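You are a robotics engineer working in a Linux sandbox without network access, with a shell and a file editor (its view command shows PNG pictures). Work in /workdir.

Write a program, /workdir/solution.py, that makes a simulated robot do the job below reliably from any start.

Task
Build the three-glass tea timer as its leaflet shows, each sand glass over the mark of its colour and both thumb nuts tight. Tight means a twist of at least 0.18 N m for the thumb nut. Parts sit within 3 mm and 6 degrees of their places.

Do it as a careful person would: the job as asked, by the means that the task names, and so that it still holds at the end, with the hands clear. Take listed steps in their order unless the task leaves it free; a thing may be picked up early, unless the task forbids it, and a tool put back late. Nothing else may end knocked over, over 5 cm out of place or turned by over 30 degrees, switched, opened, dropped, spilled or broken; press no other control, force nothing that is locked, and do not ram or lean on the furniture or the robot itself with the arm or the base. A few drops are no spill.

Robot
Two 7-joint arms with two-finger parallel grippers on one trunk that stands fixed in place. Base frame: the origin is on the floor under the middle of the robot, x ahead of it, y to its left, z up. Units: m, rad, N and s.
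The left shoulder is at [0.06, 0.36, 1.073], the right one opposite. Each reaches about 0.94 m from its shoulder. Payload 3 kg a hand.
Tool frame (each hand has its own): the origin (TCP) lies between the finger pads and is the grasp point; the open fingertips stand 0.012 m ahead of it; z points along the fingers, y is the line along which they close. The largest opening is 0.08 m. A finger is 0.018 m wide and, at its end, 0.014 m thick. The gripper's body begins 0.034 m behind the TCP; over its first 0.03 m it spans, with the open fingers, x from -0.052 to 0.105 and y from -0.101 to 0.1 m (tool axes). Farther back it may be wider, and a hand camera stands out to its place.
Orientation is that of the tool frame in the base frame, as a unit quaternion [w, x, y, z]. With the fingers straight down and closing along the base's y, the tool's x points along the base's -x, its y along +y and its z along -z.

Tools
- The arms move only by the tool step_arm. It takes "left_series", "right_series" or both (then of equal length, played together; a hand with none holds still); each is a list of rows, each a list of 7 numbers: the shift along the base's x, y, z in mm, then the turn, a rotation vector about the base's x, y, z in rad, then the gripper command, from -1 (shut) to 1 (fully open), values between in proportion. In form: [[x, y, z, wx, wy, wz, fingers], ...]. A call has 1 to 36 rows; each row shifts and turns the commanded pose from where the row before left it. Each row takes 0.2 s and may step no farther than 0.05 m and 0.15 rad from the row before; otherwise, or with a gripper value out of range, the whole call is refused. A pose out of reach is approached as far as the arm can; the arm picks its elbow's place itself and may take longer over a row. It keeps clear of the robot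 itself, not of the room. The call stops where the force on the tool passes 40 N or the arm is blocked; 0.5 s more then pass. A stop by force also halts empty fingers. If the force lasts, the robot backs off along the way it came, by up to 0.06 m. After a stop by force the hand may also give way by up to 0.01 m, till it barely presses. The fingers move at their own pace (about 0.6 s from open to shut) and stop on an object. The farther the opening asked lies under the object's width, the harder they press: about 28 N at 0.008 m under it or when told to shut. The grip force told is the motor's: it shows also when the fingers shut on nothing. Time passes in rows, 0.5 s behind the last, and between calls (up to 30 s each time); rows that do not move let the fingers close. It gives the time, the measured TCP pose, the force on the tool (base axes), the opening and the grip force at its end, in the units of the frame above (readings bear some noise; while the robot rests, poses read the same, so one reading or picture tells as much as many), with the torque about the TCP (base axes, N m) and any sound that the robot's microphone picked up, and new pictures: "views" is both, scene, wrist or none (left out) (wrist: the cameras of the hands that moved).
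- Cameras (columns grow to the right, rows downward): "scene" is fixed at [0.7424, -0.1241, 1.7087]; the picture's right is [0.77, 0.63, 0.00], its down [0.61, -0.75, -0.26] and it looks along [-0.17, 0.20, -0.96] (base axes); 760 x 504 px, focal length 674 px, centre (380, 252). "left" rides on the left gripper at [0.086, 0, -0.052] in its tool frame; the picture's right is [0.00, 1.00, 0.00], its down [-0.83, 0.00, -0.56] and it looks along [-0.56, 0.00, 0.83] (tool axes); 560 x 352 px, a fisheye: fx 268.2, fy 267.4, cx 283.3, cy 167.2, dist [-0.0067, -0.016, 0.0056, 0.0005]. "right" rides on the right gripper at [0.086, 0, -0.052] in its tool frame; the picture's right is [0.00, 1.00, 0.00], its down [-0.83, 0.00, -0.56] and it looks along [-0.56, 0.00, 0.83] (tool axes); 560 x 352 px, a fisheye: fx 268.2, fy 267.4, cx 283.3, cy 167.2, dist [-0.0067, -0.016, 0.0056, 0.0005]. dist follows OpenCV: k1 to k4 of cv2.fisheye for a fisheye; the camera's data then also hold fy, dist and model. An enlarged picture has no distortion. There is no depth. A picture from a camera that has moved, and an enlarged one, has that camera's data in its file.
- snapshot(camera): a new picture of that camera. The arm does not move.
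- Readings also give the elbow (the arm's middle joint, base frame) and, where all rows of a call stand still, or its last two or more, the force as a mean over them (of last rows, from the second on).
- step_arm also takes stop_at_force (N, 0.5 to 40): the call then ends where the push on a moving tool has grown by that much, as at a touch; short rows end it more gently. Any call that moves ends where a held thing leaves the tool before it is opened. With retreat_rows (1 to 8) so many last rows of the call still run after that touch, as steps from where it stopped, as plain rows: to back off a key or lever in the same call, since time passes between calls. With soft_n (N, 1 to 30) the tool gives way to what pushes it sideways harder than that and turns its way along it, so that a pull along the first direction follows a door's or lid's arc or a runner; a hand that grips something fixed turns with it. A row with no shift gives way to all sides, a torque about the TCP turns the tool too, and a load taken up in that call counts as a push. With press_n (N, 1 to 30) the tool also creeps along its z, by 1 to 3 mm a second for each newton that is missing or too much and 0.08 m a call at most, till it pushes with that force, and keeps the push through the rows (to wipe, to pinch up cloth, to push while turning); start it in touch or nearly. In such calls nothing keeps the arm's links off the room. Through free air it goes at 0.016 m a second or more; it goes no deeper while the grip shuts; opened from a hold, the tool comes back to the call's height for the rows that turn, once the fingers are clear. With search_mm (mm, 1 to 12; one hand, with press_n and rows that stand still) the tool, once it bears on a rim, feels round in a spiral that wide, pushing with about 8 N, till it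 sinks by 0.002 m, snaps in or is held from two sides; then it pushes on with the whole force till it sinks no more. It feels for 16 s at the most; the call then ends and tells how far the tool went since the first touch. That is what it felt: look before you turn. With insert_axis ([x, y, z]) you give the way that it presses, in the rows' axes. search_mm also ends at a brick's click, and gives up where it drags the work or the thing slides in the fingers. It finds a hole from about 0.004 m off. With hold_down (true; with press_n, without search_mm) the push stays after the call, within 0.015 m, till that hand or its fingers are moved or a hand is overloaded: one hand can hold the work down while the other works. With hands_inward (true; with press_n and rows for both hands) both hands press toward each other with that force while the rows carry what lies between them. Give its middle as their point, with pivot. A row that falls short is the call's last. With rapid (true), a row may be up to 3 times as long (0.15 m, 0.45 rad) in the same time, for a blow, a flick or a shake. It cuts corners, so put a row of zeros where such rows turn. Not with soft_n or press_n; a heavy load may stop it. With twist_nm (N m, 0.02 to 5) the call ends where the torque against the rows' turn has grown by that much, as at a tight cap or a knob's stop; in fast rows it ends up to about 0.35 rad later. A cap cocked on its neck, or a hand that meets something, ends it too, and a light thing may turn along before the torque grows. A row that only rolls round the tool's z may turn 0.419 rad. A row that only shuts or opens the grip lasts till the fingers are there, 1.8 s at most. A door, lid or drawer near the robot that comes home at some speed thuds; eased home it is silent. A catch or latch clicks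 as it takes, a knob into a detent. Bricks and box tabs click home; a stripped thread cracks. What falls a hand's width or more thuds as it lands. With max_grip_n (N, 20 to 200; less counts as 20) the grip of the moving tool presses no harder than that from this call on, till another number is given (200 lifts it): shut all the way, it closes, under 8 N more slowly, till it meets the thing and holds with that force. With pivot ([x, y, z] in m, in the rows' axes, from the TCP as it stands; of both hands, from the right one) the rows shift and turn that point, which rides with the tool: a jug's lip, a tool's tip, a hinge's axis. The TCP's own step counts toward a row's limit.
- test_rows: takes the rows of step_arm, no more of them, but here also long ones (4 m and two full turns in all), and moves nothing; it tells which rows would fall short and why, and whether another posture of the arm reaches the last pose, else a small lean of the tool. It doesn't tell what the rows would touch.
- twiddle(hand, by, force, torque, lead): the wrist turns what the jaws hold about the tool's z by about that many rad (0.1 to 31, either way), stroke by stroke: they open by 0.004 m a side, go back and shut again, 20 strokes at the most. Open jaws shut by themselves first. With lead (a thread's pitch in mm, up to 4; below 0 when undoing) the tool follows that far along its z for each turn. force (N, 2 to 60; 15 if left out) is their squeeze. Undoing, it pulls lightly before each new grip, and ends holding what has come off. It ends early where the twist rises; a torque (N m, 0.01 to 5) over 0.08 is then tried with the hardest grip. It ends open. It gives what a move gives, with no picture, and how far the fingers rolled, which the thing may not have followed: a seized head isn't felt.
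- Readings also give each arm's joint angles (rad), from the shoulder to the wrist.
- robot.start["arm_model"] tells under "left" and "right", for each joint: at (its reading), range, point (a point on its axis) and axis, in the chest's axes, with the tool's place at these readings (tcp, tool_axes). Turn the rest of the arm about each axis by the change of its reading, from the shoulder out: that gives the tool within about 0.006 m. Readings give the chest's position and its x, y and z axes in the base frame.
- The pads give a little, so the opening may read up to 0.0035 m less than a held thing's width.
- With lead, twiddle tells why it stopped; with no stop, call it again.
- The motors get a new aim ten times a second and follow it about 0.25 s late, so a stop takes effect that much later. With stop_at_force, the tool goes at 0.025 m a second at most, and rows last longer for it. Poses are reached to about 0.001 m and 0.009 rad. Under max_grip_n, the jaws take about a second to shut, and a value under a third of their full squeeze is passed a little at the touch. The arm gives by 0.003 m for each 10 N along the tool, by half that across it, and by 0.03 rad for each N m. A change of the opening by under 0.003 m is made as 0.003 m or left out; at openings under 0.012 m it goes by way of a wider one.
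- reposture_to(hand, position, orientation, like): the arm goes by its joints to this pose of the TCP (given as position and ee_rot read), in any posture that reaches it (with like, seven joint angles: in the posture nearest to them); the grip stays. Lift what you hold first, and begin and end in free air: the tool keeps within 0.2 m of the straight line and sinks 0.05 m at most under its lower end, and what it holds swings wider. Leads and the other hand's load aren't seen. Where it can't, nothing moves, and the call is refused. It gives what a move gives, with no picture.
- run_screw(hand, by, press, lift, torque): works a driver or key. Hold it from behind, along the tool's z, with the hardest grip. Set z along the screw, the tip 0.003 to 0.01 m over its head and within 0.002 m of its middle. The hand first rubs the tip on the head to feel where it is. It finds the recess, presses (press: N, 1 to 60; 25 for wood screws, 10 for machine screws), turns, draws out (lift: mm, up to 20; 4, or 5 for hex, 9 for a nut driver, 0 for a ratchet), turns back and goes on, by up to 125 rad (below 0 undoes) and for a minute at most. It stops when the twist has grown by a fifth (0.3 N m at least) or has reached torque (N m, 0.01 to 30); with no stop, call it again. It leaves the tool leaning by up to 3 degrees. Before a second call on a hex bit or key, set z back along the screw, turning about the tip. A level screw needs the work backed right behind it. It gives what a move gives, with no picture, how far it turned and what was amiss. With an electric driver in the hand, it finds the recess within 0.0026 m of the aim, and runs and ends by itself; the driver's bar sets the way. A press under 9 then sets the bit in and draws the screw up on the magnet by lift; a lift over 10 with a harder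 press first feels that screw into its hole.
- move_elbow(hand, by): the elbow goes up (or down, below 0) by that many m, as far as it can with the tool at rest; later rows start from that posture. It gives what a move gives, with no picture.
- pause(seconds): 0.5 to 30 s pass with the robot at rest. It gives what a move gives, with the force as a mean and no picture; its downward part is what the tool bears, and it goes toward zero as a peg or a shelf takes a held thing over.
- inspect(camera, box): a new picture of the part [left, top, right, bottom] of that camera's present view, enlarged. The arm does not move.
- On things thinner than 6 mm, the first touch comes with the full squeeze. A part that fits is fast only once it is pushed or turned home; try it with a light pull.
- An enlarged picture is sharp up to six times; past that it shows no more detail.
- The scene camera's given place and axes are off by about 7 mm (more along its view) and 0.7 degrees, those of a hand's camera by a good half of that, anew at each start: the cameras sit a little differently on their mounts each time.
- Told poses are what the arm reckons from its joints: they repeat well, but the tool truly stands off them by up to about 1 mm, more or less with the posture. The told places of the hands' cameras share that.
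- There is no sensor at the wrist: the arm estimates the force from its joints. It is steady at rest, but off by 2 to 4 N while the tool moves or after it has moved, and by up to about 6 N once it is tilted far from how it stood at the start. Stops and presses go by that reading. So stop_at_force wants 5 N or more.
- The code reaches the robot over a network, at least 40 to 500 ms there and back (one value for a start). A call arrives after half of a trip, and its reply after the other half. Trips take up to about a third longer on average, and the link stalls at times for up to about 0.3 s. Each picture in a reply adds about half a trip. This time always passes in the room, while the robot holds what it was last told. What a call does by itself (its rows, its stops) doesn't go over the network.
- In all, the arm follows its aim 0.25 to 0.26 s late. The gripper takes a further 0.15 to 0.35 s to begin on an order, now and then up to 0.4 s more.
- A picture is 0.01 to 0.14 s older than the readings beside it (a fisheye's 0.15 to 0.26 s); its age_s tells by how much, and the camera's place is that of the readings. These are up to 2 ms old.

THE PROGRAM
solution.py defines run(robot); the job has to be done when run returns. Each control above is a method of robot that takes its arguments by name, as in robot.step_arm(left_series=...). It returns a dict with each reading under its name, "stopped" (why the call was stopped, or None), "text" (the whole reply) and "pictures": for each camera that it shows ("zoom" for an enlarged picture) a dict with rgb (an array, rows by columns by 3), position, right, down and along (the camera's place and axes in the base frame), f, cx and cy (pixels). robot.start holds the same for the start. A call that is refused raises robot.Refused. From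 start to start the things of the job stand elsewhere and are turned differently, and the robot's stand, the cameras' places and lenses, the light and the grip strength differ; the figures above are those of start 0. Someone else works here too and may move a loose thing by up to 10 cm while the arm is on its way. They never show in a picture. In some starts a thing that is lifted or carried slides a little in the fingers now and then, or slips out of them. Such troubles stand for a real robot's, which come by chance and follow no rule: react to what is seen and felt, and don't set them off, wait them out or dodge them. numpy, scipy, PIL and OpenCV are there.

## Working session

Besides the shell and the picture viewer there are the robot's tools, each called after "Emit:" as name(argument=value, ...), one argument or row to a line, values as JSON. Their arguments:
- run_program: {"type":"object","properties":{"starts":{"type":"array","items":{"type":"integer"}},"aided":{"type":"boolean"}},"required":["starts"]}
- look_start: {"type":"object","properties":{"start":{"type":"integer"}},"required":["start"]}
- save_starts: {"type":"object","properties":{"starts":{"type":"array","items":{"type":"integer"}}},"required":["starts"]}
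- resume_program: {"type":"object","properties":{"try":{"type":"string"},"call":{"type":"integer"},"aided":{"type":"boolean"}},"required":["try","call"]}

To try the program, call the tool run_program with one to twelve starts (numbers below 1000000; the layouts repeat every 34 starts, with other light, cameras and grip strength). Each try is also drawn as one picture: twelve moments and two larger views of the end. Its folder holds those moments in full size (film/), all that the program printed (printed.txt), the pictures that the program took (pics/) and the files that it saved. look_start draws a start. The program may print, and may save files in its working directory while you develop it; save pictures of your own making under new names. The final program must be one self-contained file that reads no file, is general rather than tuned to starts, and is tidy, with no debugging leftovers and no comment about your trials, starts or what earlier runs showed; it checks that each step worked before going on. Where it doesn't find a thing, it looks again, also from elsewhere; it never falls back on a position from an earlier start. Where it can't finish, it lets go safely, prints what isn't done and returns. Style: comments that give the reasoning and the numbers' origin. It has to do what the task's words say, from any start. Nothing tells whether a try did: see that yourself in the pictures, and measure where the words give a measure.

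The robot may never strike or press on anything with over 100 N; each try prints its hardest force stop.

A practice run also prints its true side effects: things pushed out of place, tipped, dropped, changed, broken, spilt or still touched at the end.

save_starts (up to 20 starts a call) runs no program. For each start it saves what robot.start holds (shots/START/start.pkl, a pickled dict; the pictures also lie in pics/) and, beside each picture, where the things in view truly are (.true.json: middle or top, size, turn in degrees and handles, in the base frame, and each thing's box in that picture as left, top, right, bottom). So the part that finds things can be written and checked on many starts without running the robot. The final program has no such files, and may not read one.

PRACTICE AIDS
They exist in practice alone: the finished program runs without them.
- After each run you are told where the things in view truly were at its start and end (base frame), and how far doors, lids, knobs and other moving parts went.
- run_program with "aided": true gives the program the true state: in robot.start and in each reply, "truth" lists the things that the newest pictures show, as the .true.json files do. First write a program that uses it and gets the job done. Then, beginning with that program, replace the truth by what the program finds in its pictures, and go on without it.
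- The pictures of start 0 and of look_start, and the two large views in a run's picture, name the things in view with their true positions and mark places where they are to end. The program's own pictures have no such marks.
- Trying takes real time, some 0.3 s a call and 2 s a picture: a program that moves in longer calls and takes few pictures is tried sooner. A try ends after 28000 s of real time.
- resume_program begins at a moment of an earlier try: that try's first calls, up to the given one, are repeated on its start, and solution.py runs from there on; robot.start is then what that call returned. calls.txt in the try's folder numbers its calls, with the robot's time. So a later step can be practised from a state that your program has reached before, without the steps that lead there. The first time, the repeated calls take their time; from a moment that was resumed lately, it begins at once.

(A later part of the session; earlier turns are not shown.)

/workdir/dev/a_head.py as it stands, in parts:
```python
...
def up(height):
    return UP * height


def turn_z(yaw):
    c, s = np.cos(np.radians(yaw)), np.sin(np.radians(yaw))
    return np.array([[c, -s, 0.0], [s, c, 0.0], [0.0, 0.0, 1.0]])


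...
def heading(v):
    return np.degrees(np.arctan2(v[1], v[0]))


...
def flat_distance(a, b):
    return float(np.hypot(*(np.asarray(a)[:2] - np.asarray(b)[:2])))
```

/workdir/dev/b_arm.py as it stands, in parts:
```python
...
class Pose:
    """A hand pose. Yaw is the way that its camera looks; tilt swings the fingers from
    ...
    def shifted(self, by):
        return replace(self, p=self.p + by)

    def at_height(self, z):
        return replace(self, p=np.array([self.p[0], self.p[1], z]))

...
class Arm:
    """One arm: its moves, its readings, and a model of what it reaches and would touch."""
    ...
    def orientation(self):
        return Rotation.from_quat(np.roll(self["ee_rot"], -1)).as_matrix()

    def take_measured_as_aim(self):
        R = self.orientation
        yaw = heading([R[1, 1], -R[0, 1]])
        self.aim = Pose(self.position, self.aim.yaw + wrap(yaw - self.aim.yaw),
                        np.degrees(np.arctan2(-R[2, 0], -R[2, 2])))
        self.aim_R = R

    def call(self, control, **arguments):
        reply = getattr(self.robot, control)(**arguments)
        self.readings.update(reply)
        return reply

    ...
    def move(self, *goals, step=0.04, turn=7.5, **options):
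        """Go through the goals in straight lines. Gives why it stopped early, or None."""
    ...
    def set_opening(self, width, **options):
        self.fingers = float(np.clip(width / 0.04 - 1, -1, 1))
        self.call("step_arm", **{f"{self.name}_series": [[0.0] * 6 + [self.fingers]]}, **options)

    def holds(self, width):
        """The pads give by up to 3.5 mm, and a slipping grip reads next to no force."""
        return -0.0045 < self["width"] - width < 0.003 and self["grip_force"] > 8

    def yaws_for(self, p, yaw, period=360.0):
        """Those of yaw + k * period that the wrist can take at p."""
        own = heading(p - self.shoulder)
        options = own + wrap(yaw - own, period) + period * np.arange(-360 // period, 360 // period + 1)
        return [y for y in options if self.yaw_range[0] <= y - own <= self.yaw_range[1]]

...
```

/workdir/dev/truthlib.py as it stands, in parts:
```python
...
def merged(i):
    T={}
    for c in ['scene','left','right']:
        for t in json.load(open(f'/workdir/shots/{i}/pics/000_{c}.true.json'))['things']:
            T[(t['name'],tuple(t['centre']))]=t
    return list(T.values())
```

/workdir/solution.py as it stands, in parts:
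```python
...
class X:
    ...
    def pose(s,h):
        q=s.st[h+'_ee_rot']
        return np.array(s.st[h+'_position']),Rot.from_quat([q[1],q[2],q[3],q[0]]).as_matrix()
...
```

```bash
cd /workdir; cat dev/lib0.py; cat dev/e5.py; cat dev/truthlib.py; cat last.sh; cat mont.py; nproc; free -g
```

```text
import numpy as np, cv2, time, pickle
from scipy.spatial.transform import Rotation as Rot
np.set_printoptions(suppress=True,linewidth=200)
DOWN=np.diag([-1.,1,-1])
def hand_R(yaw,tilt=0):
    return Rot.from_euler('ZY',[yaw,-tilt],degrees=True).as_matrix()@DOWN
class X:
    def __init__(s,robot):
        s.robot=robot; s.st=dict(robot.start); s.truth={}; s.upd(robot.start); s.g={'left':1,'right':1}; s.pics={}
    def upd(s,r):
        s.st.update(r); s.last=r
        if r.get('truth'):
            n={}
            for t in r['truth']: n.setdefault(t['name'],[]).append(t)
            s.truth.update(n)
        return r
    def pose(s,h):
        q=s.st[h+'_ee_rot']
        return np.array(s.st[h+'_position']),Rot.from_quat([q[1],q[2],q[3],q[0]]).as_matrix()
    def go(s,h,p=None,R=None,g=None,step=0.04,quiet=False,**k):
        p0,R0=s.pose(h)
        if p is None: p=p0
        if R is None: R=R0
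        if g is not None: s.g[h]=g
        d=np.array(p)-p0; w=Rot.from_matrix(R@R0.T).as_rotvec()
        n=int(max(1,np.ceil(np.linalg.norm(d)/step),np.ceil(np.linalg.norm(w)/0.12)))
        rows=[[float(a) for a in list(d/n*1000)+list(w/n)+[s.g[h]]]]*n
        r=s.upd(s.robot.step_arm(**{h+'_series':rows},**k))
        p1,R1=s.pose(h)
        if not quiet: print('go',r['t'],r['stopped'],'at',p1,'err',np.round((p1-p)*1000,1),np.round(Rot.from_matrix(R1@R.T).as_rotvec()*1000),'F',r[h+'_wrist_force'],'w',r[h+'_width'],r[h+'_grip_force'],s.extra(r))
        return r
    def extra(s,r):
        return [l for l in r['text'].split('\n') if not (l.startswith(('t:','left_','right_','chest')) or 'joints allow' in l)]
    def rows(s,h,rows,**k):
        s.g[h]=rows[-1][6]
        r=s.upd(s.robot.step_arm(**{h+'_series':[[float(a) for a in x] for x in rows]},**k)); s.show(h,r); return r
    def show(s,h,r):
        print('   ',r['t'],r['stopped'],'at',r[h+'_position'],r[h+'_ee_rot'],'F',r[h+'_wrist_force'],'M',r[h+'_moment'],'w',r[h+'_width'],r[h+'_grip_force'],s.extra(r))
    def grip(s,h,width,**k):
        return s.rows(h,[[0,0,0,0,0,0,width/0.04-1]],**k)
    def fine(s,h,p,R,n=4,tol=0.0004):
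        for i in range(n):
            s.go(h,p,R,quiet=True)
            p1,R1=s.pose(h)
            if np.linalg.norm((p1-p)[:2])<tol and np.linalg.norm(Rot.from_matrix(R1@R.T).as_rotvec())<0.004: break
        print('fine',i,np.round((p1-p)*1000,1),np.round(Rot.from_matrix(R1@R.T).as_rotvec()*1000))
    def pause(s,t=0.5): return s.upd(s.robot.pause(seconds=t))
    def zoom(s,cam,box,name):
        r=s.upd(s.robot.inspect(camera=cam,box=box)); p=r['pictures']['zoom']
        cv2.imwrite(name+'.png',p['rgb'][:,:,::-1]); return p
    def snap(s,cam,name):
        r=s.upd(s.robot.snapshot(camera=cam)); p=r['pictures'][cam]
        cv2.imwrite(name+'.png',p['rgb'][:,:,::-1]); return p
    def scene_zoom(s,P,name,half=0.06):
        c=s.scene if hasattr(s,'scene') else s.robot.snapshot(camera='scene')['pictures']['scene']; s.scene=c
        d=np.array(P)-c['position']; z=d@c['along']; u=c['cx']+c['f']*(d@c['right'])/z; v=c['cy']+c['f']*(d@c['down'])/z; r=half*c['f']/z
        return s.zoom('scene',[int(u-1.5*r),int(v-r),int(u+1.5*r),int(v+r)],name)
    def T(s,name):
        print('   truth',[(t['name'],t['centre'],t['yaw'],t['tilt']) for t in s.truth[name]]); return s.truth[name]
def run(robot):
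    x=X(robot); out=[]
    S={'left':np.array([0.06,0.36]),'right':np.array([0.06,-0.36])}
    cur={h:[x.pose(h)[0],0.,0.] for h in S}
    def plan(h,p,yaw,tilt,n,g):
        p0,y0,t0=cur[h]; rows=[]; Rp=hand_R(y0,t0)
        for i in range(1,n+1):
            R=hand_R(y0+(yaw-y0)*i/n,t0+(tilt-t0)*i/n)
            rows.append([float(a) for a in list((np.array(p)-p0)/n*1000)+list(Rot.from_matrix(R@Rp.T).as_rotvec())+[g]]); Rp=R
        cur[h]=[np.array(p,float),yaw,tilt]; return rows
    def mv(T,g=1,**k):
        n=max(int(max(1,np.ceil(np.linalg.norm(np.array(t[0])-cur[h][0])/0.045),np.ceil(np.radians(np.hypot(t[1]-cur[h][1],t[2]-cur[h][2]))/0.14))) for h,t in T.items())
        r=x.upd(robot.step_arm(**{h+'_series':plan(h,*t,n,g) for h,t in T.items()},**k))
        if r['stopped']: print(r['stopped'])
        return r
    def keep(tag,h,p): out.append(dict(tag=tag,hand=h,pic=p,st={k:v for k,v in x.st.items() if k.startswith(h)}))
    mv({h:(np.array([*cur[h][0][:2],1.1]),0,0) for h in S})
    for xx,t,yl,yr in [(0.40,-15,0.28,-0.16),(0.56,-10,0.2,-0.2),(0.70,0,0.24,-0.12)]:
        r=mv({'left':([xx,yl,1.1],0,t),'right':([xx,yr,1.1],0,t)},views='wrist')
        for h in S: keep('survey',h,r['pictures'][h])
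    B=x.truth['timer base'][0]; c=np.array(B['centre'][:2])
    park={'left':([0.35,0.48,1.15],0,0),'right':([0.35,-0.48,1.15],0,0)}
    for h,o in [('left','right'),('right','left')]:
        d=c-S[h]; P=S[h]+d*min(1,0.72/np.linalg.norm(d)); az=np.degrees(np.arctan2(d[1],d[0]))
        mv({o:park[o]})
        mv({h:([*P,1.08],az,0)})
        sg=1 if h=='right' else -1
        for z,dy in [(1.02,0),(0.93,0),(0.93,-85),(0.93,85),(0.93,170)]:
            mv({h:([*P,z],az+sg*dy,0)},g=-1); x.pause()
            r=x.upd(robot.inspect(camera=h,box=[143,10,423,290])); keep('calib',h,r['pictures']['zoom'])
        r=x.upd(robot.inspect(camera=h,box=[233,235,333,335])); keep('fingers',h,r['pictures']['zoom'])
        mv({h:([*P,1.08],az,0)})
    pickle.dump(dict(views=out,truth=x.truth),open('data.pkl','wb'))
    sc=robot.start['pictures']['scene']
    if sc['along'][2]>-0.55:
        x.scene=sc; d=np.array([0.6,-0.05])-sc['position'][:2]; az=np.degrees(np.arctan2(d[1],d[0]))
        for k,yw in enumerate([az-90,az,az-180]):
            if -60<yw<220:
                mv({'right':([0.6,-0.05,0.9],yw,0)}); x.pause(); p=x.scene_zoom([0.6,-0.05,1.0],'hand%d'%k,0.14)
                pickle.dump((p,x.pose('right')),open('hand%d.pkl'%k,'wb'))
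import json,pickle,numpy as np
def merged(i):
    T={}
    for c in ['scene','left','right']:
        for t in json.load(open(f'/workdir/shots/{i}/pics/000_{c}.true.json'))['things']:
            T[(t['name'],tuple(t['centre']))]=t
    return list(T.values())
#!/bin/bash
# print the latest run folder
ls -d /workdir/runs/* | tail -${1:-1}
import sys,cv2,numpy as np
def mont(files,out,cols=3,scale=1.0,labels=None):
    ims=[cv2.imread(f) if isinstance(f,str) else f for f in files]
    h=max(i.shape[0] for i in ims);w=max(i.shape[1] for i in ims)
    rows=(len(ims)+cols-1)//cols
    M=np.zeros((rows*h,cols*w,3),np.uint8)
    for k,i in enumerate(ims):
        i=i.copy()
        if labels: cv2.putText(i,str(labels[k]),(5,22),0,0.7,(0,255,255),2)
        M[k//cols*h:k//cols*h+i.shape[0],k%cols*w:k%cols*w+i.shape[1]]=i
    if scale!=1: M=cv2.resize(M,None,fx=scale,fy=scale,interpolation=cv2.INTER_AREA if scale<1 else cv2.INTER_CUBIC)
    cv2.imwrite(out,M)
if __name__=='__main__':
    import os
    mont(sys.argv[4:],sys.argv[1],int(sys.argv[2]),float(sys.argv[3]),[os.path.basename(f)[:-4] for f in sys.argv[4:]])
2
               total        used        free      shared  buff/cache   available
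Mem:               3           0           3           0           0           3
Swap:              0           0           0
```

```bash
cd /workdir; cat dev/e3.py; echo ------; cat dev/e4.py; echo -----; cat runs/009_start8/printed.txt | head -120
```

```text
def run(robot):
    x=X(robot); h='right'; x.g[h]=-1
    def base():
        x.upd(robot.snapshot(camera='scene'))
        B=x.T('timer base')[0]; a=np.radians(B['yaw']); c=np.array(B['centre']); c[2]=0
        return c,np.array([np.cos(a),np.sin(a),0]),B['yaw']
    def Z(z): return np.array([0,0,z])
    def pick(p,R,w,name,up=0.13):
        for k in range(3):
            x.go(h,[p[0],p[1],max(0.96,x.pose(h)[0][2])],R,g=w/0.04-1,quiet=True)
            x.fine(h,p+Z(0.04),R,n=1); x.pause(); x.zoom(h,[183,100,383,300],name+'0')
            x.fine(h,p,R,n=2); x.grip(h,0)
            r=x.go(h,p+Z(0.04),R,step=0.01)
            if r['stopped'] is None: break
        x.go(h,p+Z(up),R,quiet=True); x.zoom(h,[163,80,403,320],name+'1')
    def lower(d): 
        return x.rows(h,[[0,0,-d/10*1000,0,0,0,-1]]*10,stop_at_force=6)
    c,u,yaw=base()
    R=hand_R(20,10)
    x.fine(h,c+0.064*u+Z(0.942),R); lower(0.12); x.scene_zoom(c+Z(0.8),'a_p1',0.09)
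    x.grip(h,0.035); x.go(h,x.pose(h)[0]+Z(0.12),quiet=True)
    p=np.array([0.807,0.107,0.824]); R=hand_R(30,33)
    pick(p,R,0.04,'b_p')
    c,u,yaw=base()
    x.go(h,c-0.064*u+Z(0.96),R,quiet=True); x.fine(h,c-0.064*u+Z(0.942),R); x.pause(); x.zoom(h,[163,40,403,280],'b_p2')
    lower(0.12); x.scene_zoom(c+Z(0.8),'c_p2',0.09)
    x.grip(h,0.035); x.go(h,x.pose(h)[0]+Z(0.12),quiet=True)
    for k,n in [(0,'yellow'),(-1,'green'),(1,'red')]:
        t=x.T(n+' sand glass')[0]; p=np.array(t['centre']); p[2]=0.826
        pick(p,hand_R(0),0.05,'d_'+n)
        c,u,yaw=base(); R=hand_R(yaw+180)
        q=c+0.032*k*u
        x.go(h,q+Z(0.96),R,quiet=True); x.fine(h,q+Z(0.845),R); x.pause(); x.zoom(h,[163,80,403,320],'d_'+n+'2')
        lower(0.02); x.grip(h,0.04); x.go(h,x.pose(h)[0]+Z(0.12),quiet=True)
    x.scene_zoom(c+Z(0.8),'e_gl',0.09)
    for n in ['timer pillar','yellow sand glass','green sand glass','red sand glass']: x.T(n)
    t=x.T('timer top bar')[0]; p=np.array(t['centre']); p[2]=0.753
    pick(p,hand_R(t['yaw']),0.07,'f_bar',0.16)
    c,u,yaw=base(); R=hand_R(yaw+180)
    x.go(h,c+Z(0.91),R,quiet=True); x.fine(h,c+Z(0.866),R); x.pause(); x.zoom(h,[123,20,443,340],'f_bar2')
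    x.scene_zoom(c+Z(0.84),'f_bar3',0.06)
    lower(0.03);  x.scene_zoom(c+Z(0.84),'f_bar4',0.06)
    x.grip(h,0.06); x.go(h,x.pose(h)[0]+Z(0.1),quiet=True)
    base(); x.T('timer top bar')
    p=np.array([0.65,0.013,0.744]); R=hand_R(160)
    pick(p,R,0.05,'g_nut',0.16)
    c,u,yaw=base(); R=hand_R(20)
    q=c+0.064*u
    x.go(h,q+Z(0.9),R,quiet=True); x.fine(h,q+Z(0.874),R); x.pause(); x.zoom(h,[213,170,353,310],'g_nut2')
    x.scene_zoom(q+Z(0.856),'g_nut3',0.03); x.T('thumb nut')
------
def run(robot):
    t0=time.time()
    x=X(robot); h='right'; x.g[h]=-1
    q=np.array([0.542,0.006,0.856])
    x.rows(h,[[0,0,-1.2,0,0,0,-1]]*10,stop_at_force=5)
    x.scene_zoom(q,'a',0.03); x.T('thumb nut'); x.T('timer base')
    for i in range(4):
        r=x.upd(robot.twiddle(hand=h,by=12,force=15,torque=0.05,lead=1.0)); x.show(h,r); print(r['right_joint angles'],time.time()-t0)
        x.scene_zoom(q,'b%d'%i,0.03); x.T('thumb nut'); x.T('timer base')
    print(r['text'])
-----
   truth [('timer base', [0.564, 0.066, 0.793], -110.0, 0)]
fine 3 [-0.3 -0.1  0.3] [-0. -0. -2.]
    84.4 stopped in row 10 (right hand): the force on the tool changed by as much as was asked; the commanded pose now lies on the row's line, as far along as the tool got at [0.5425, 0.0062, 0.8293] [0.086, -0.172, 0.981, 0.014] F [-0.8, -0.1, 0.7] M [0.03, -0.11, 0.04] w 0.0144 42.9 ["stopped in row 10 (right hand): the force on the tool changed by as much as was asked; the commanded pose now lies on the row's line, as far along as the tool got"]
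    85.8 None at [0.5425, 0.0062, 0.8293] [0.086, -0.172, 0.981, 0.014] F [-0.5, 0.3, 0.1] M [0.09, -0.14, 0.07] w 0.0354 0.0 []
fine 0 [ 0.1 -0.5 -2. ] [ 1. -4.  2.]
fine 0 [-0.2  0.3 -0.3] [ 1. -1.  2.]
    93.8 None at [0.8067, 0.1073, 0.8238] [0.276, -0.249, 0.925, 0.074] F [0.4, -0.9, 0.3] M [0.37, -0.1, -0.05] w 0.0147 43.2 []
go 95.4 None at [0.8072 0.1066 0.8645] err [ 0.2 -0.4  0.5] [-6.  1.  0.] F [0.6, 0.2, -0.9] w 0.0147 42.6 []
   truth [('timer base', [0.564, 0.066, 0.793], -110.0, 0)]
fine 3 [ 0.  -0.5  0.4] [ 0.  3. -0.]
    108.3 stopped in row 10 (right hand): the force on the tool changed by as much as was asked; the commanded pose now lies on the row's line, as far along as the tool got at [0.5856, 0.1256, 0.8302] [0.276, -0.248, 0.926, 0.074] F [-0.4, 0.5, 0.0] M [0.04, -0.05, -0.05] w 0.0147 43.0 ["stopped in row 10 (right hand): the force on the tool changed by as much as was asked; the commanded pose now lies on the row's line, as far along as the tool got"]
    109.5 None at [0.5857, 0.1256, 0.8302] [0.276, -0.248, 0.926, 0.074] F [-0.1, 0.9, -0.4] M [0.07, -0.11, -0.07] w 0.0347 0.1 []
   truth [('yellow sand glass', [0.313, -0.016, 0.787], -11.0, 0)]
fine 0 [ 0.3 -0.3  1.3] [-2.  0. -2.]
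fine 0 [-0.2 -0.1 -0.3] [-2.  0. -2.]
    117.9 None at [0.3129, -0.0161, 0.8256] [-0.003, 0.0, 1.0, 0.001] F [-0.4, 0.6, -0.1] M [0.04, -0.07, -0.01] w 0.023 42.8 []
go 119.5 None at [ 0.3127 -0.0163  0.8665] err [-0.3 -0.3  0.5] [-2. -2.  0.] F [-0.2, 1.0, -2.0] w 0.023 43.0 []
   truth [('timer base', [0.564, 0.066, 0.793], -110.0, 0)]
fine 3 [-0.8  0.   0.1] [-2. -1.  1.]
    130.4 stopped in row 9 (right hand): the force on the tool changed by as much as was asked; the commanded pose now lies on the row's line, as far along as the tool got at [0.5633, 0.0662, 0.8334] [0.0, -0.574, 0.819, -0.001] F [0.5, 0.3, 1.0] M [0.2, -0.13, -0.14] w 0.0229 42.8 ["stopped in row 9 (right hand): the force on the tool changed by as much as was asked; the commanded pose now lies on the row's line, as far along as the tool got"]
    131.3 None at [0.5635, 0.0662, 0.8333] [-0.001, -0.574, 0.819, 0.003] F [0.1, 1.3, 0.9] M [0.08, -0.11, -0.2] w 0.0399 0.1 []
   truth [('green sand glass', [0.442, -0.041, 0.787], -11.0, 0)]
fine 0 [-0.3  0.7 -0.3] [-4.  4.  0.]
fine 1 [ 0.2 -0.3 -0.2] [-2. -4.  0.]
    140.9 None at [0.4421, -0.0414, 0.8267] [-0.001, 0.0, 1.0, 0.001] F [-0.9, 0.8, -1.0] M [-0.05, -0.21, -0.05] w 0.0229 42.9 []
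go 142.3 None at [ 0.442  -0.0411  0.8653] err [ 0.  -0.1 -0.7] [2. 2. 0.] F [0.3, 1.0, -3.0] w 0.0227 43.2 []
   truth [('timer base', [0.564, 0.066, 0.793], -110.0, 0)]
fine 3 [-0.2 -0.8 -1.2] [ 4.  1. -6.]
    152.6 stopped in row 5 (right hand): the force on the tool changed by as much as was asked; the commanded pose now lies on the row's line, as far along as the tool got at [0.5752, 0.0959, 0.8386] [0.001, -0.571, 0.821, 0.002] F [0.1, 1.1, 0.0] M [-0.02, 0.01, 0.16] w 0.0227 42.3 ["stopped in row 5 (right hand): the force on the tool changed by as much as was asked; the commanded pose now lies on the row's line, as far along as the tool got"]
    153.8 None at [0.5751, 0.096, 0.8385] [0.001, -0.571, 0.821, 0.002] F [0.0, 1.1, 0.2] M [-0.01, 0.02, 0.15] w 0.0397 0.1 []
   truth [('red sand glass', [0.377, -0.029, 0.787], -11.0, 0)]
fine 0 [0.5 1.  0.7] [-2.  4.  2.]
fine 1 [-0.8  0.4  0.6] [ 8. -2.  4.]
    163.3 None at [0.3765, -0.0287, 0.8266] [0.001, -0.002, 1.0, 0.004] F [-0.5, 0.7, -0.2] M [0.15, -0.1, 0.0] w 0.0229 42.7 []
go 164.7 None at [ 0.3766 -0.0296  0.865 ] err [-0.4 -0.6 -1. ] [-2.  2. -6.] F [-0.5, 1.1, -2.2] w 0.0229 42.8 []
   truth [('timer base', [0.564, 0.066, 0.793], -110.0, 0)]
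fine 1 [ 0.1  0.3 -0.8] [-1.  2. -2.]
    174.0 stopped in row 8 (right hand): the force on the tool changed by as much as was asked; the commanded pose now lies on the row's line, as far along as the tool got at [0.5527, 0.0359, 0.8328] [-0.001, -0.573, 0.82, 0.0] F [-1.4, 0.4, 1.3] M [-0.03, -0.08, 0.02] w 0.0229 43.4 ["stopped in row 8 (right hand): the force on the tool changed by as much as was asked; the commanded pose now lies on the row's line, as far along as the tool got"]
    174.9 None at [0.5527, 0.0359, 0.8327] [-0.001, -0.573, 0.82, 0.0] F [-1.5, 0.6, 1.0] M [0.0, -0.06, 0.02] w 0.0399 0.0 []
   truth [('timer pillar', [0.542, 0.006, 0.793], 14.0, 0), ('timer pillar', [0.586, 0.126, 0.793], 11.0, 0)]
   truth [('yellow sand glass', [0.564, 0.067, 0.793], 60.0, 0)]
   truth [('green sand glass', [0.576, 0.097, 0.793], 61.0, 0)]
   truth [('red sand glass', [0.553, 0.036, 0.793], 59.0, 0)]
   truth [('timer top bar', [0.368, 0.139, 0.751], -7.0, 0)]
fine 0 [-1.3  0.2  0.7] [0. 2. 4.]
fine 1 [0.  0.2 0.1] [0. 0. 4.]
    185.4 None at [0.3681, 0.1392, 0.7531] [0.0, 0.059, 0.998, 0.0] F [-0.7, 1.1, 0.0] M [0.06, -0.13, -0.05] w 0.0392 42.9 []
go 186.8 None at [0.3675 0.1386 0.7928] err [-0.5 -0.4 -0.2] [0. 0. 4.] F [0.4, 1.5, -2.5] w 0.0392 42.9 []
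   truth [('timer base', [0.564, 0.066, 0.793], -110.0, 0)]
fine 3 [ 0.   0.8 -0.4] [-1.  4.  5.]
    198.3 stopped in row 9 (right hand): the force on the tool changed by as much as was asked; the commanded pose now lies on the row's line, as far along as the tool got at [0.5645, 0.067, 0.845] [-0.002, -0.576, 0.818, 0.001] F [-0.9, -0.1, 0.7] M [0.11, -0.1, 0.0] w 0.0392 43.1 ["stopped in row 9 (right hand): the force on the tool changed by as much as was asked; the commanded pose now lies on the row's line, as far along as the tool got"]
    199.6 None at [0.5638, 0.0661, 0.8452] [-0.002, -0.576, 0.818, 0.001] F [-1.3, 0.9, 0.1] M [0.02, -0.08, -0.05] w 0.0602 0.1 []
   truth [('timer base', [0.564, 0.066, 0.793], -110.0, 0)]
   truth [('timer top bar', [0.564, 0.066, 0.843], 70.0, 0)]
fine 0 [ 0.5  0.4 -0.3] [ 4. -1. -3.]
fine 1 [0.  0.4 0.2] [ 4. -1.  7.]
    210.6 None at [0.65, 0.0134, 0.7442] [-0.002, 0.985, -0.17, 0.0] F [-1.6, 2.2, -0.7] M [-0.2, -0.31, -0.04] w 0.0261 43.4 []
go 211.9 None at [0.6498 0.0126 0.7834] err [-0.2 -0.4 -0.6] [-4. -1. -3.] F [-0.8, 2.1, -2.7] w 0.0261 42.8 []
   truth [('timer base', [0.564, 0.066, 0.793], -110.0, 0)]
fine 3 [ 0.2 -0.1  0.8] [-3. -5.  3.]
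   truth [('thumb nut', [0.542, 0.006, 0.868], 112.0, 0), ('thumb nut', [0.624, 0.19, 0.738], -71.0, 0)]
```

View /workdir/start0/pics/000_scene.png

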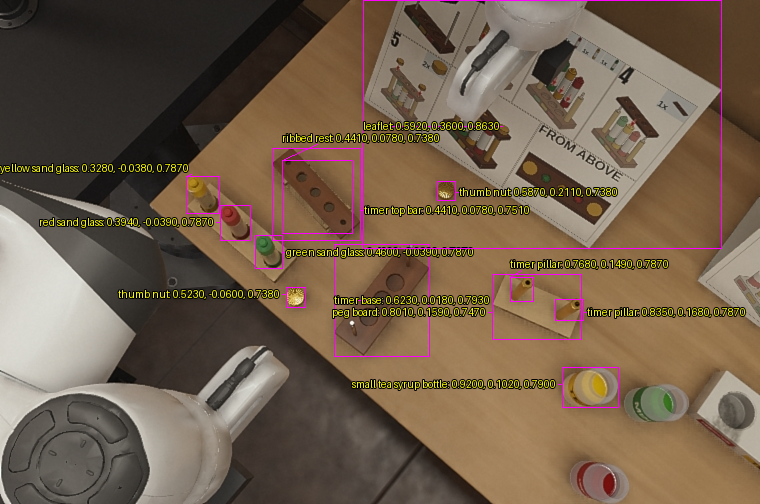

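```bash
cd /workdir; cat > tmp/t3.py <<'E'
import sys; sys.path.insert(0,'dev')
from truthlib import *
short={'timer base':'B','timer pillar':'P','timer top bar':'T','thumb nut':'N','red sand glass':'G','leaflet':'L'}
for i in range(34):
    T=merged(i); s=f'{i:2d} '
    for n,k in short.items():
        for t in T:
            if t['name']==n: s+=f"{k}({t['centre'][0]:.2f},{t['centre'][1]:.2f}"+(f",{t['yaw']:.0f}" if k in 'BTGL' else '')+") "
    print(s)
print(merged(0)[0])
import pickle
st=pickle.load(open('shots/0/start.pkl','rb')); print(st['arm_model']['right'])
E
python3 tmp/t3.py
```

```text
 0 B(0.62,0.02,-87) P(0.77,0.15) P(0.83,0.17) T(0.44,0.08,-8) N(0.59,0.21) N(0.52,-0.06) G(0.39,-0.04,0) L(0.59,0.36,5) 
 1 B(0.78,0.17,178) P(0.73,0.04) P(0.80,0.03) T(0.44,0.17,20) N(0.58,-0.02) N(0.51,0.09) G(0.43,-0.02,-4) L(0.62,0.37,-7) 
 2 B(0.62,-0.05,-44) P(0.72,0.08) P(0.79,0.08) T(0.44,0.06,-22) N(0.50,0.14) N(0.58,0.06) G(0.38,-0.08,7) L(0.62,0.35,-2) 
 3 B(0.44,0.15,3) P(0.73,0.07) P(0.79,0.05) T(0.34,0.04,-22) N(0.41,-0.14) N(0.63,-0.01) G(0.40,-0.07,-2) L(0.65,0.32,-2) 
 4 B(0.67,0.05,148) P(0.82,-0.05) P(0.88,-0.07) T(0.43,0.08,-25) N(0.64,-0.10) N(0.70,-0.11) G(0.51,-0.08,2) L(0.62,0.34,-1) 
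 5 B(0.62,0.10,103) P(0.72,0.06) P(0.79,0.06) T(0.47,0.15,12) N(0.85,0.24) N(0.77,-0.04) G(0.44,-0.02,1) L(0.56,0.35,9) 
 6 B(0.61,0.14,15) P(0.80,0.09) P(0.85,0.13) T(0.39,0.12,22) N(0.82,0.00) N(0.70,-0.02) G(0.46,-0.02,2) L(0.61,0.38,3) 
 7 B(0.61,0.11,166) P(0.78,0.09) P(0.84,0.06) T(0.41,0.20,-19) N(0.64,0.23) N(0.76,0.21) G(0.45,0.01,-9) L(0.60,0.45,-15) 
 8 B(0.56,0.07,-110) P(0.74,0.09) P(0.81,0.11) T(0.37,0.14,-7) N(0.65,0.01) N(0.62,0.19) G(0.38,-0.03,-11) L(0.55,0.34,5) 
 9 B(0.64,0.11,171) P(0.68,-0.02) P(0.74,0.02) T(0.34,0.07,-28) N(0.54,-0.07) N(0.82,-0.04) G(0.40,-0.08,-5) L(0.54,0.33,5) 
10 B(0.62,0.01,106) P(0.72,-0.07) P(0.79,-0.08) T(0.44,0.10,28) N(0.53,-0.06) N(0.75,0.14) G(0.38,-0.08,-4) L(0.60,0.31,1) 
11 B(0.64,0.08,-154) P(0.69,-0.10) P(0.76,-0.10) T(0.42,0.12,-18) N(0.55,-0.09) N(0.85,0.07) G(0.39,-0.07,6) L(0.54,0.29,3) 
12 B(0.79,-0.01,99) P(0.68,-0.03) P(0.65,-0.09) T(0.73,0.27,-98) N(0.69,0.04) N(0.63,-0.23) G(0.62,0.29,-82) 
13 B(0.64,0.00,-68) P(0.75,-0.03) P(0.82,-0.05) T(0.43,0.08,21) N(0.63,0.14) N(0.73,0.14) G(0.42,-0.08,-1) L(0.66,0.31,-6) 
14 B(0.73,0.10,-30) P(0.75,-0.09) P(0.82,-0.08) T(0.50,0.04,26) N(0.90,-0.12) N(0.74,-0.01) G(0.51,-0.07,-4) L(0.71,0.32,-5) 
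15 B(0.78,0.16,2) P(0.70,0.04) P(0.77,0.06) T(0.40,0.17,-3) N(0.78,-0.04) N(0.58,-0.05) G(0.44,-0.02,-5) L(0.65,0.40,15) 
16 B(0.41,0.19,-178) P(0.81,0.04) P(0.87,0.08) T(0.44,0.10,-8) N(0.66,0.16) N(0.71,0.09) G(0.44,0.02,5) L(0.69,0.40,-20) 
17 B(0.61,0.03,-7) P(0.64,-0.05) P(0.70,-0.09) T(0.39,0.06,-10) N(0.85,-0.02) N(0.76,0.15) G(0.40,-0.08,9) L(0.66,0.32,5) 
18 B(0.64,0.04,12) P(0.82,0.12) P(0.89,0.12) T(0.39,0.10,24) N(0.77,-0.04) N(0.62,0.12) G(0.42,-0.09,-4) L(0.69,0.31,10) 
19 B(0.67,0.09,-122) P(0.78,-0.08) P(0.85,-0.08) T(0.45,0.11,-18) N(0.84,0.04) N(0.72,-0.04) G(0.47,-0.08,-2) L(0.65,0.33,1) 
20 B(0.63,-0.05,99) P(0.76,-0.06) P(0.83,-0.03) T(0.39,0.01,-10) N(0.54,0.01) N(0.62,0.08) G(0.41,-0.08,-5) L(0.55,0.26,13) 
21 B(0.71,0.07,179) P(0.83,0.04) P(0.90,0.04) T(0.50,0.10,23) N(0.73,-0.02) N(0.78,-0.05) G(0.42,-0.04,-3) L(0.58,0.33,-10) 
22 B(0.77,0.07,-168) P(0.84,-0.04) P(0.91,-0.07) T(0.47,0.08,-32) N(0.61,0.04) N(0.69,-0.05) G(0.48,-0.09,-4) L(0.74,0.29,2) 
23 B(0.37,0.10,-168) P(0.69,0.01) P(0.76,-0.01) T(0.35,-0.01,0) N(0.60,0.01) N(0.83,-0.05) G(0.48,-0.09,0) L(0.64,0.28,4) 
24 B(0.65,-0.02,175) P(0.74,0.07) P(0.81,0.09) T(0.33,0.03,6) N(0.57,0.14) N(0.64,0.18) G(0.39,-0.09,-2) L(0.54,0.33,4) 
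25 B(0.51,0.05,89) P(0.77,0.11) P(0.84,0.12) T(0.39,0.02,9) N(0.71,-0.08) N(0.66,-0.04) G(0.45,-0.09,10) L(0.56,0.32,9) 
26 B(0.70,0.11,92) P(0.67,-0.06) P(0.65,-0.12) T(0.70,0.34,-94) N(0.56,0.10) N(0.62,-0.23) G(0.62,0.34,-95) L(0.92,0.10,-74) 
27 B(0.53,0.06,-67) P(0.71,-0.08) P(0.78,-0.09) T(0.37,0.00,-6) N(0.65,0.07) N(0.59,-0.08) G(0.38,-0.08,5) L(0.59,0.28,-1) 
28 B(0.77,0.13,-91) P(0.70,-0.06) P(0.66,-0.12) T(0.75,0.35,-89) N(0.59,0.14) N(0.61,-0.23) G(0.62,0.27,-86) 
29 B(0.62,0.07,-89) P(0.81,0.07) P(0.88,0.08) T(0.48,0.09,20) N(0.69,-0.08) N(0.62,-0.10) G(0.50,-0.11,0) L(0.75,0.35,-12) 
30 B(0.61,0.06,103) P(0.78,-0.01) P(0.84,-0.05) T(0.34,0.10,-19) N(0.75,-0.12) N(0.77,0.10) G(0.51,-0.08,-1) L(0.53,0.32,-17) 
31 B(0.61,0.07,-39) P(0.75,-0.10) P(0.82,-0.10) T(0.41,0.04,-28) N(0.67,-0.07) N(0.88,-0.10) G(0.43,-0.07,6) L(0.55,0.34,-14) 
32 B(0.64,0.07,-53) P(0.82,-0.02) P(0.88,0.01) T(0.45,0.15,-17) N(0.74,0.20) N(0.69,0.21) G(0.44,-0.05,1) L(0.76,0.37,3) 
33 B(0.79,0.08,157) P(0.68,-0.02) P(0.75,-0.02) T(0.44,0.08,0) N(0.62,0.01) N(0.72,-0.09) G(0.46,-0.09,-8) L(0.64,0.28,-7) 
{'name': 'timer base', 'centre': [0.623, 0.018, 0.793], 'size': [0.16, 0.054, 0.126], 'yaw': -87.0, 'tilt': 0, 'foot_top_z': [0.73, 0.856], 'box': [392, 45, 514, 109]}
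{'at': [0.1323, 0.11275, 0.08343, 1.91951, -0.01047, 1.10898, 0.22096], 'range': [[-2.86234, 2.86234], [-1.72788, 1.72788], [-2.86234, 2.86234], [0.10472, 3.03687], [-2.86234, 2.86234], [-0.57596, 3.12414], [-3.64774, 2.07694]], 'point': [[0.06, -0.36, 0.0], [0.06, -0.36, 0.0], [0.0952, -0.3553, 0.314], [0.1753, -0.3377, 0.3047], [0.547, -0.2556, 0.2078], [0.547, -0.2556, 0.2078], [0.6329, -0.2363, 0.1009]], 'axis': [[0.0, 0.0, 1.0], [-0.1319, 0.9913, 0.0], [0.1115, 0.0148, 0.9937], [-0.2135, 0.9769, 0.0094], [0.8741, 0.1953, -0.4448], [-0.2181, 0.9759, 0.0], [0.0009, 0.0002, -1.0]], 'slides': [False, False, False, False, False, False, False], 'tcp': [0.633, -0.2363, 0.0009], 'tool_axes': [[-1.0, 0.0011, -0.0009], [0.0011, 1.0, 0.0002], [0.0009, 0.0002, -1.0]]}
```

```bash
cd /workdir; cat > dev/t1.py <<'E'


def run(robot):
    np.set_printoptions(suppress=True, precision=4, linewidth=200)
    R = Arm(robot, 'right'); L = Arm(robot, 'left')
    T = {}
    def upd(r):
        n = {}
        for t in r.get('truth') or []: n.setdefault(t['name'], []).append(t)
        T.update(n)
    def look():
        upd(robot.snapshot(camera='scene'))
    def show(tag, r=None):
        r = R.readings
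        print(tag, r['t'], R.position, 'yaw', round(heading([R.orientation[1,1], -R.orientation[0,1]]),1), 'F', R['wrist_force'], 'M', R['moment'], R['width'], R['grip_force'], [l for l in r['text'].split('\n') if not l.startswith(('t:', 'left_', 'right_', 'chest'))])
    def tr():
        look(); upd(robot.snapshot(camera='right'))
        print('    ', [(t['centre'], t['yaw'], t['tilt']) for n in ['timer base', 'timer top bar', 'thumb nut'] for t in T[n]])
    upd(robot.start)
    L.move(L.aim.at_height(1.1), Pose(np.array([0.38, 0.33, 1.15])))
    R.move(Pose(np.array([0.5, -0.25, 1.1]))); look()
    def base():
        B = T['timer base'][0]; c = np.array(B['centre']); c[2] = 0
        return c, turn_z(B['yaw'])[:, 0], B['yaw']
    def fine(pose):
        R.move(pose); R.call('pause', seconds=0.5)
        for i in range(3):
            e = pose.p - R.position
            if np.hypot(*e[:2]) < 0.0005: break
            R.move(R.aim.shifted(e)); R.call('pause', seconds=0.5)
    def pick(pose, w, width):
        for k in range(3):
            R.fingers = w / 0.04 - 1
            R.move(pose.at_height(0.98), pose.shifted(up(0.03))); fine(pose); R.set_opening(0)
            s = R.move(pose.shifted(up(0.04)), step=0.01) or R.move(pose.at_height(0.98))
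            if not s and R.holds(width): return
            print('pick failed', s)
    def lower(d):
        R.move(R.aim.shifted(up(-d)), step=0.01, stop_at_force=6); show('lower')
    c, u, yaw = base()
    mode = 'A' if c[1] > 0.06 else 'B' if c[1] > 0 else 'C'
    print(mode)
    for t, s in zip(sorted(T['timer pillar'], key=lambda t: t['centre'][0]), (1, -1)):
        p = np.array(t['centre']); p[2] = 0.824
        tilt = 10 if flat_distance(p, R.shoulder) < 0.83 else 30
        y = heading(p - R.shoulder)
        pick(Pose(p, y, tilt), 0.04, 0.015)
        c, u, yaw = base(); q = c + s * 0.064 * u
        R.move(Pose(q + up(0.98), y, tilt)); fine(Pose(q + up(0.942), y, tilt)); lower(0.12)
        R.set_opening(0.035); R.move(R.aim.at_height(0.98)); tr()
    t = T['timer top bar'][0]; p = np.array(t['centre']); p[2] = 0.753
    pick(Pose(p, t['yaw']), 0.07, 0.04)
    c, u, yaw = base(); y = min(R.yaws_for(c, yaw, 180), key=lambda y: abs(y - 50))
    R.move(Pose(c + up(0.98), y)); fine(Pose(c + up(0.866), y)); lower(0.03); R.set_opening(0.06); R.move(R.aim.at_height(0.98)); tr()
    for t, s in zip(list(T['thumb nut']), (1, -1)):
        p = np.array(t['centre']); p[2] = 0.7445
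        c, u, yaw = base()
        d = p - c; best = None
        y = min(R.yaws_for(p, heading(d), 360), key=lambda y: abs(y - 50), default=heading(p - R.shoulder))
        if p[1] > 0.15: y = 180
        pick(Pose(p, y), 0.05, 0.027)
        q = c + s * 0.064 * u; y = 60
        R.move(Pose(q + up(0.98), y)); fine(Pose(q + up(0.876), y)); lower(0.02); tr()
        for k in range(4):
            r = R.call('twiddle', hand='right', by=20, force=15, lead=1.0, torque=0.3 if mode == 'A' else 0.05); show('twiddle'); print(R['joint angles']); tr()
            if r['stopped'] or 'rise' in r['text'] or 'rose' in r['text']: break
        R.take_measured_as_aim()
        if mode != 'A':
            R.set_opening(0)
            for k in range(2):
                rows = [[0, 0, 0, 0, 0, 0, -1]] * 5 + [[0, 0, 0, 0, 0, -0.04, -1]] * 25
                R.call('step_arm', right_series=rows, press_n=15 if mode == 'B' else 25, twist_nm=0.15 * (k + 1)); show('twist'); R.call('pause', seconds=0.5); show('pause'); tr()
            R.take_measured_as_aim()
        R.set_opening(0.05); R.move(R.aim.at_height(0.98)); tr()
    R.move(Pose(np.array([0.5, -0.25, 1.1]))); tr()
E
cat dev/a_head.py dev/b_arm.py dev/t1.py > solution.py
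```

```text
(no output)
```

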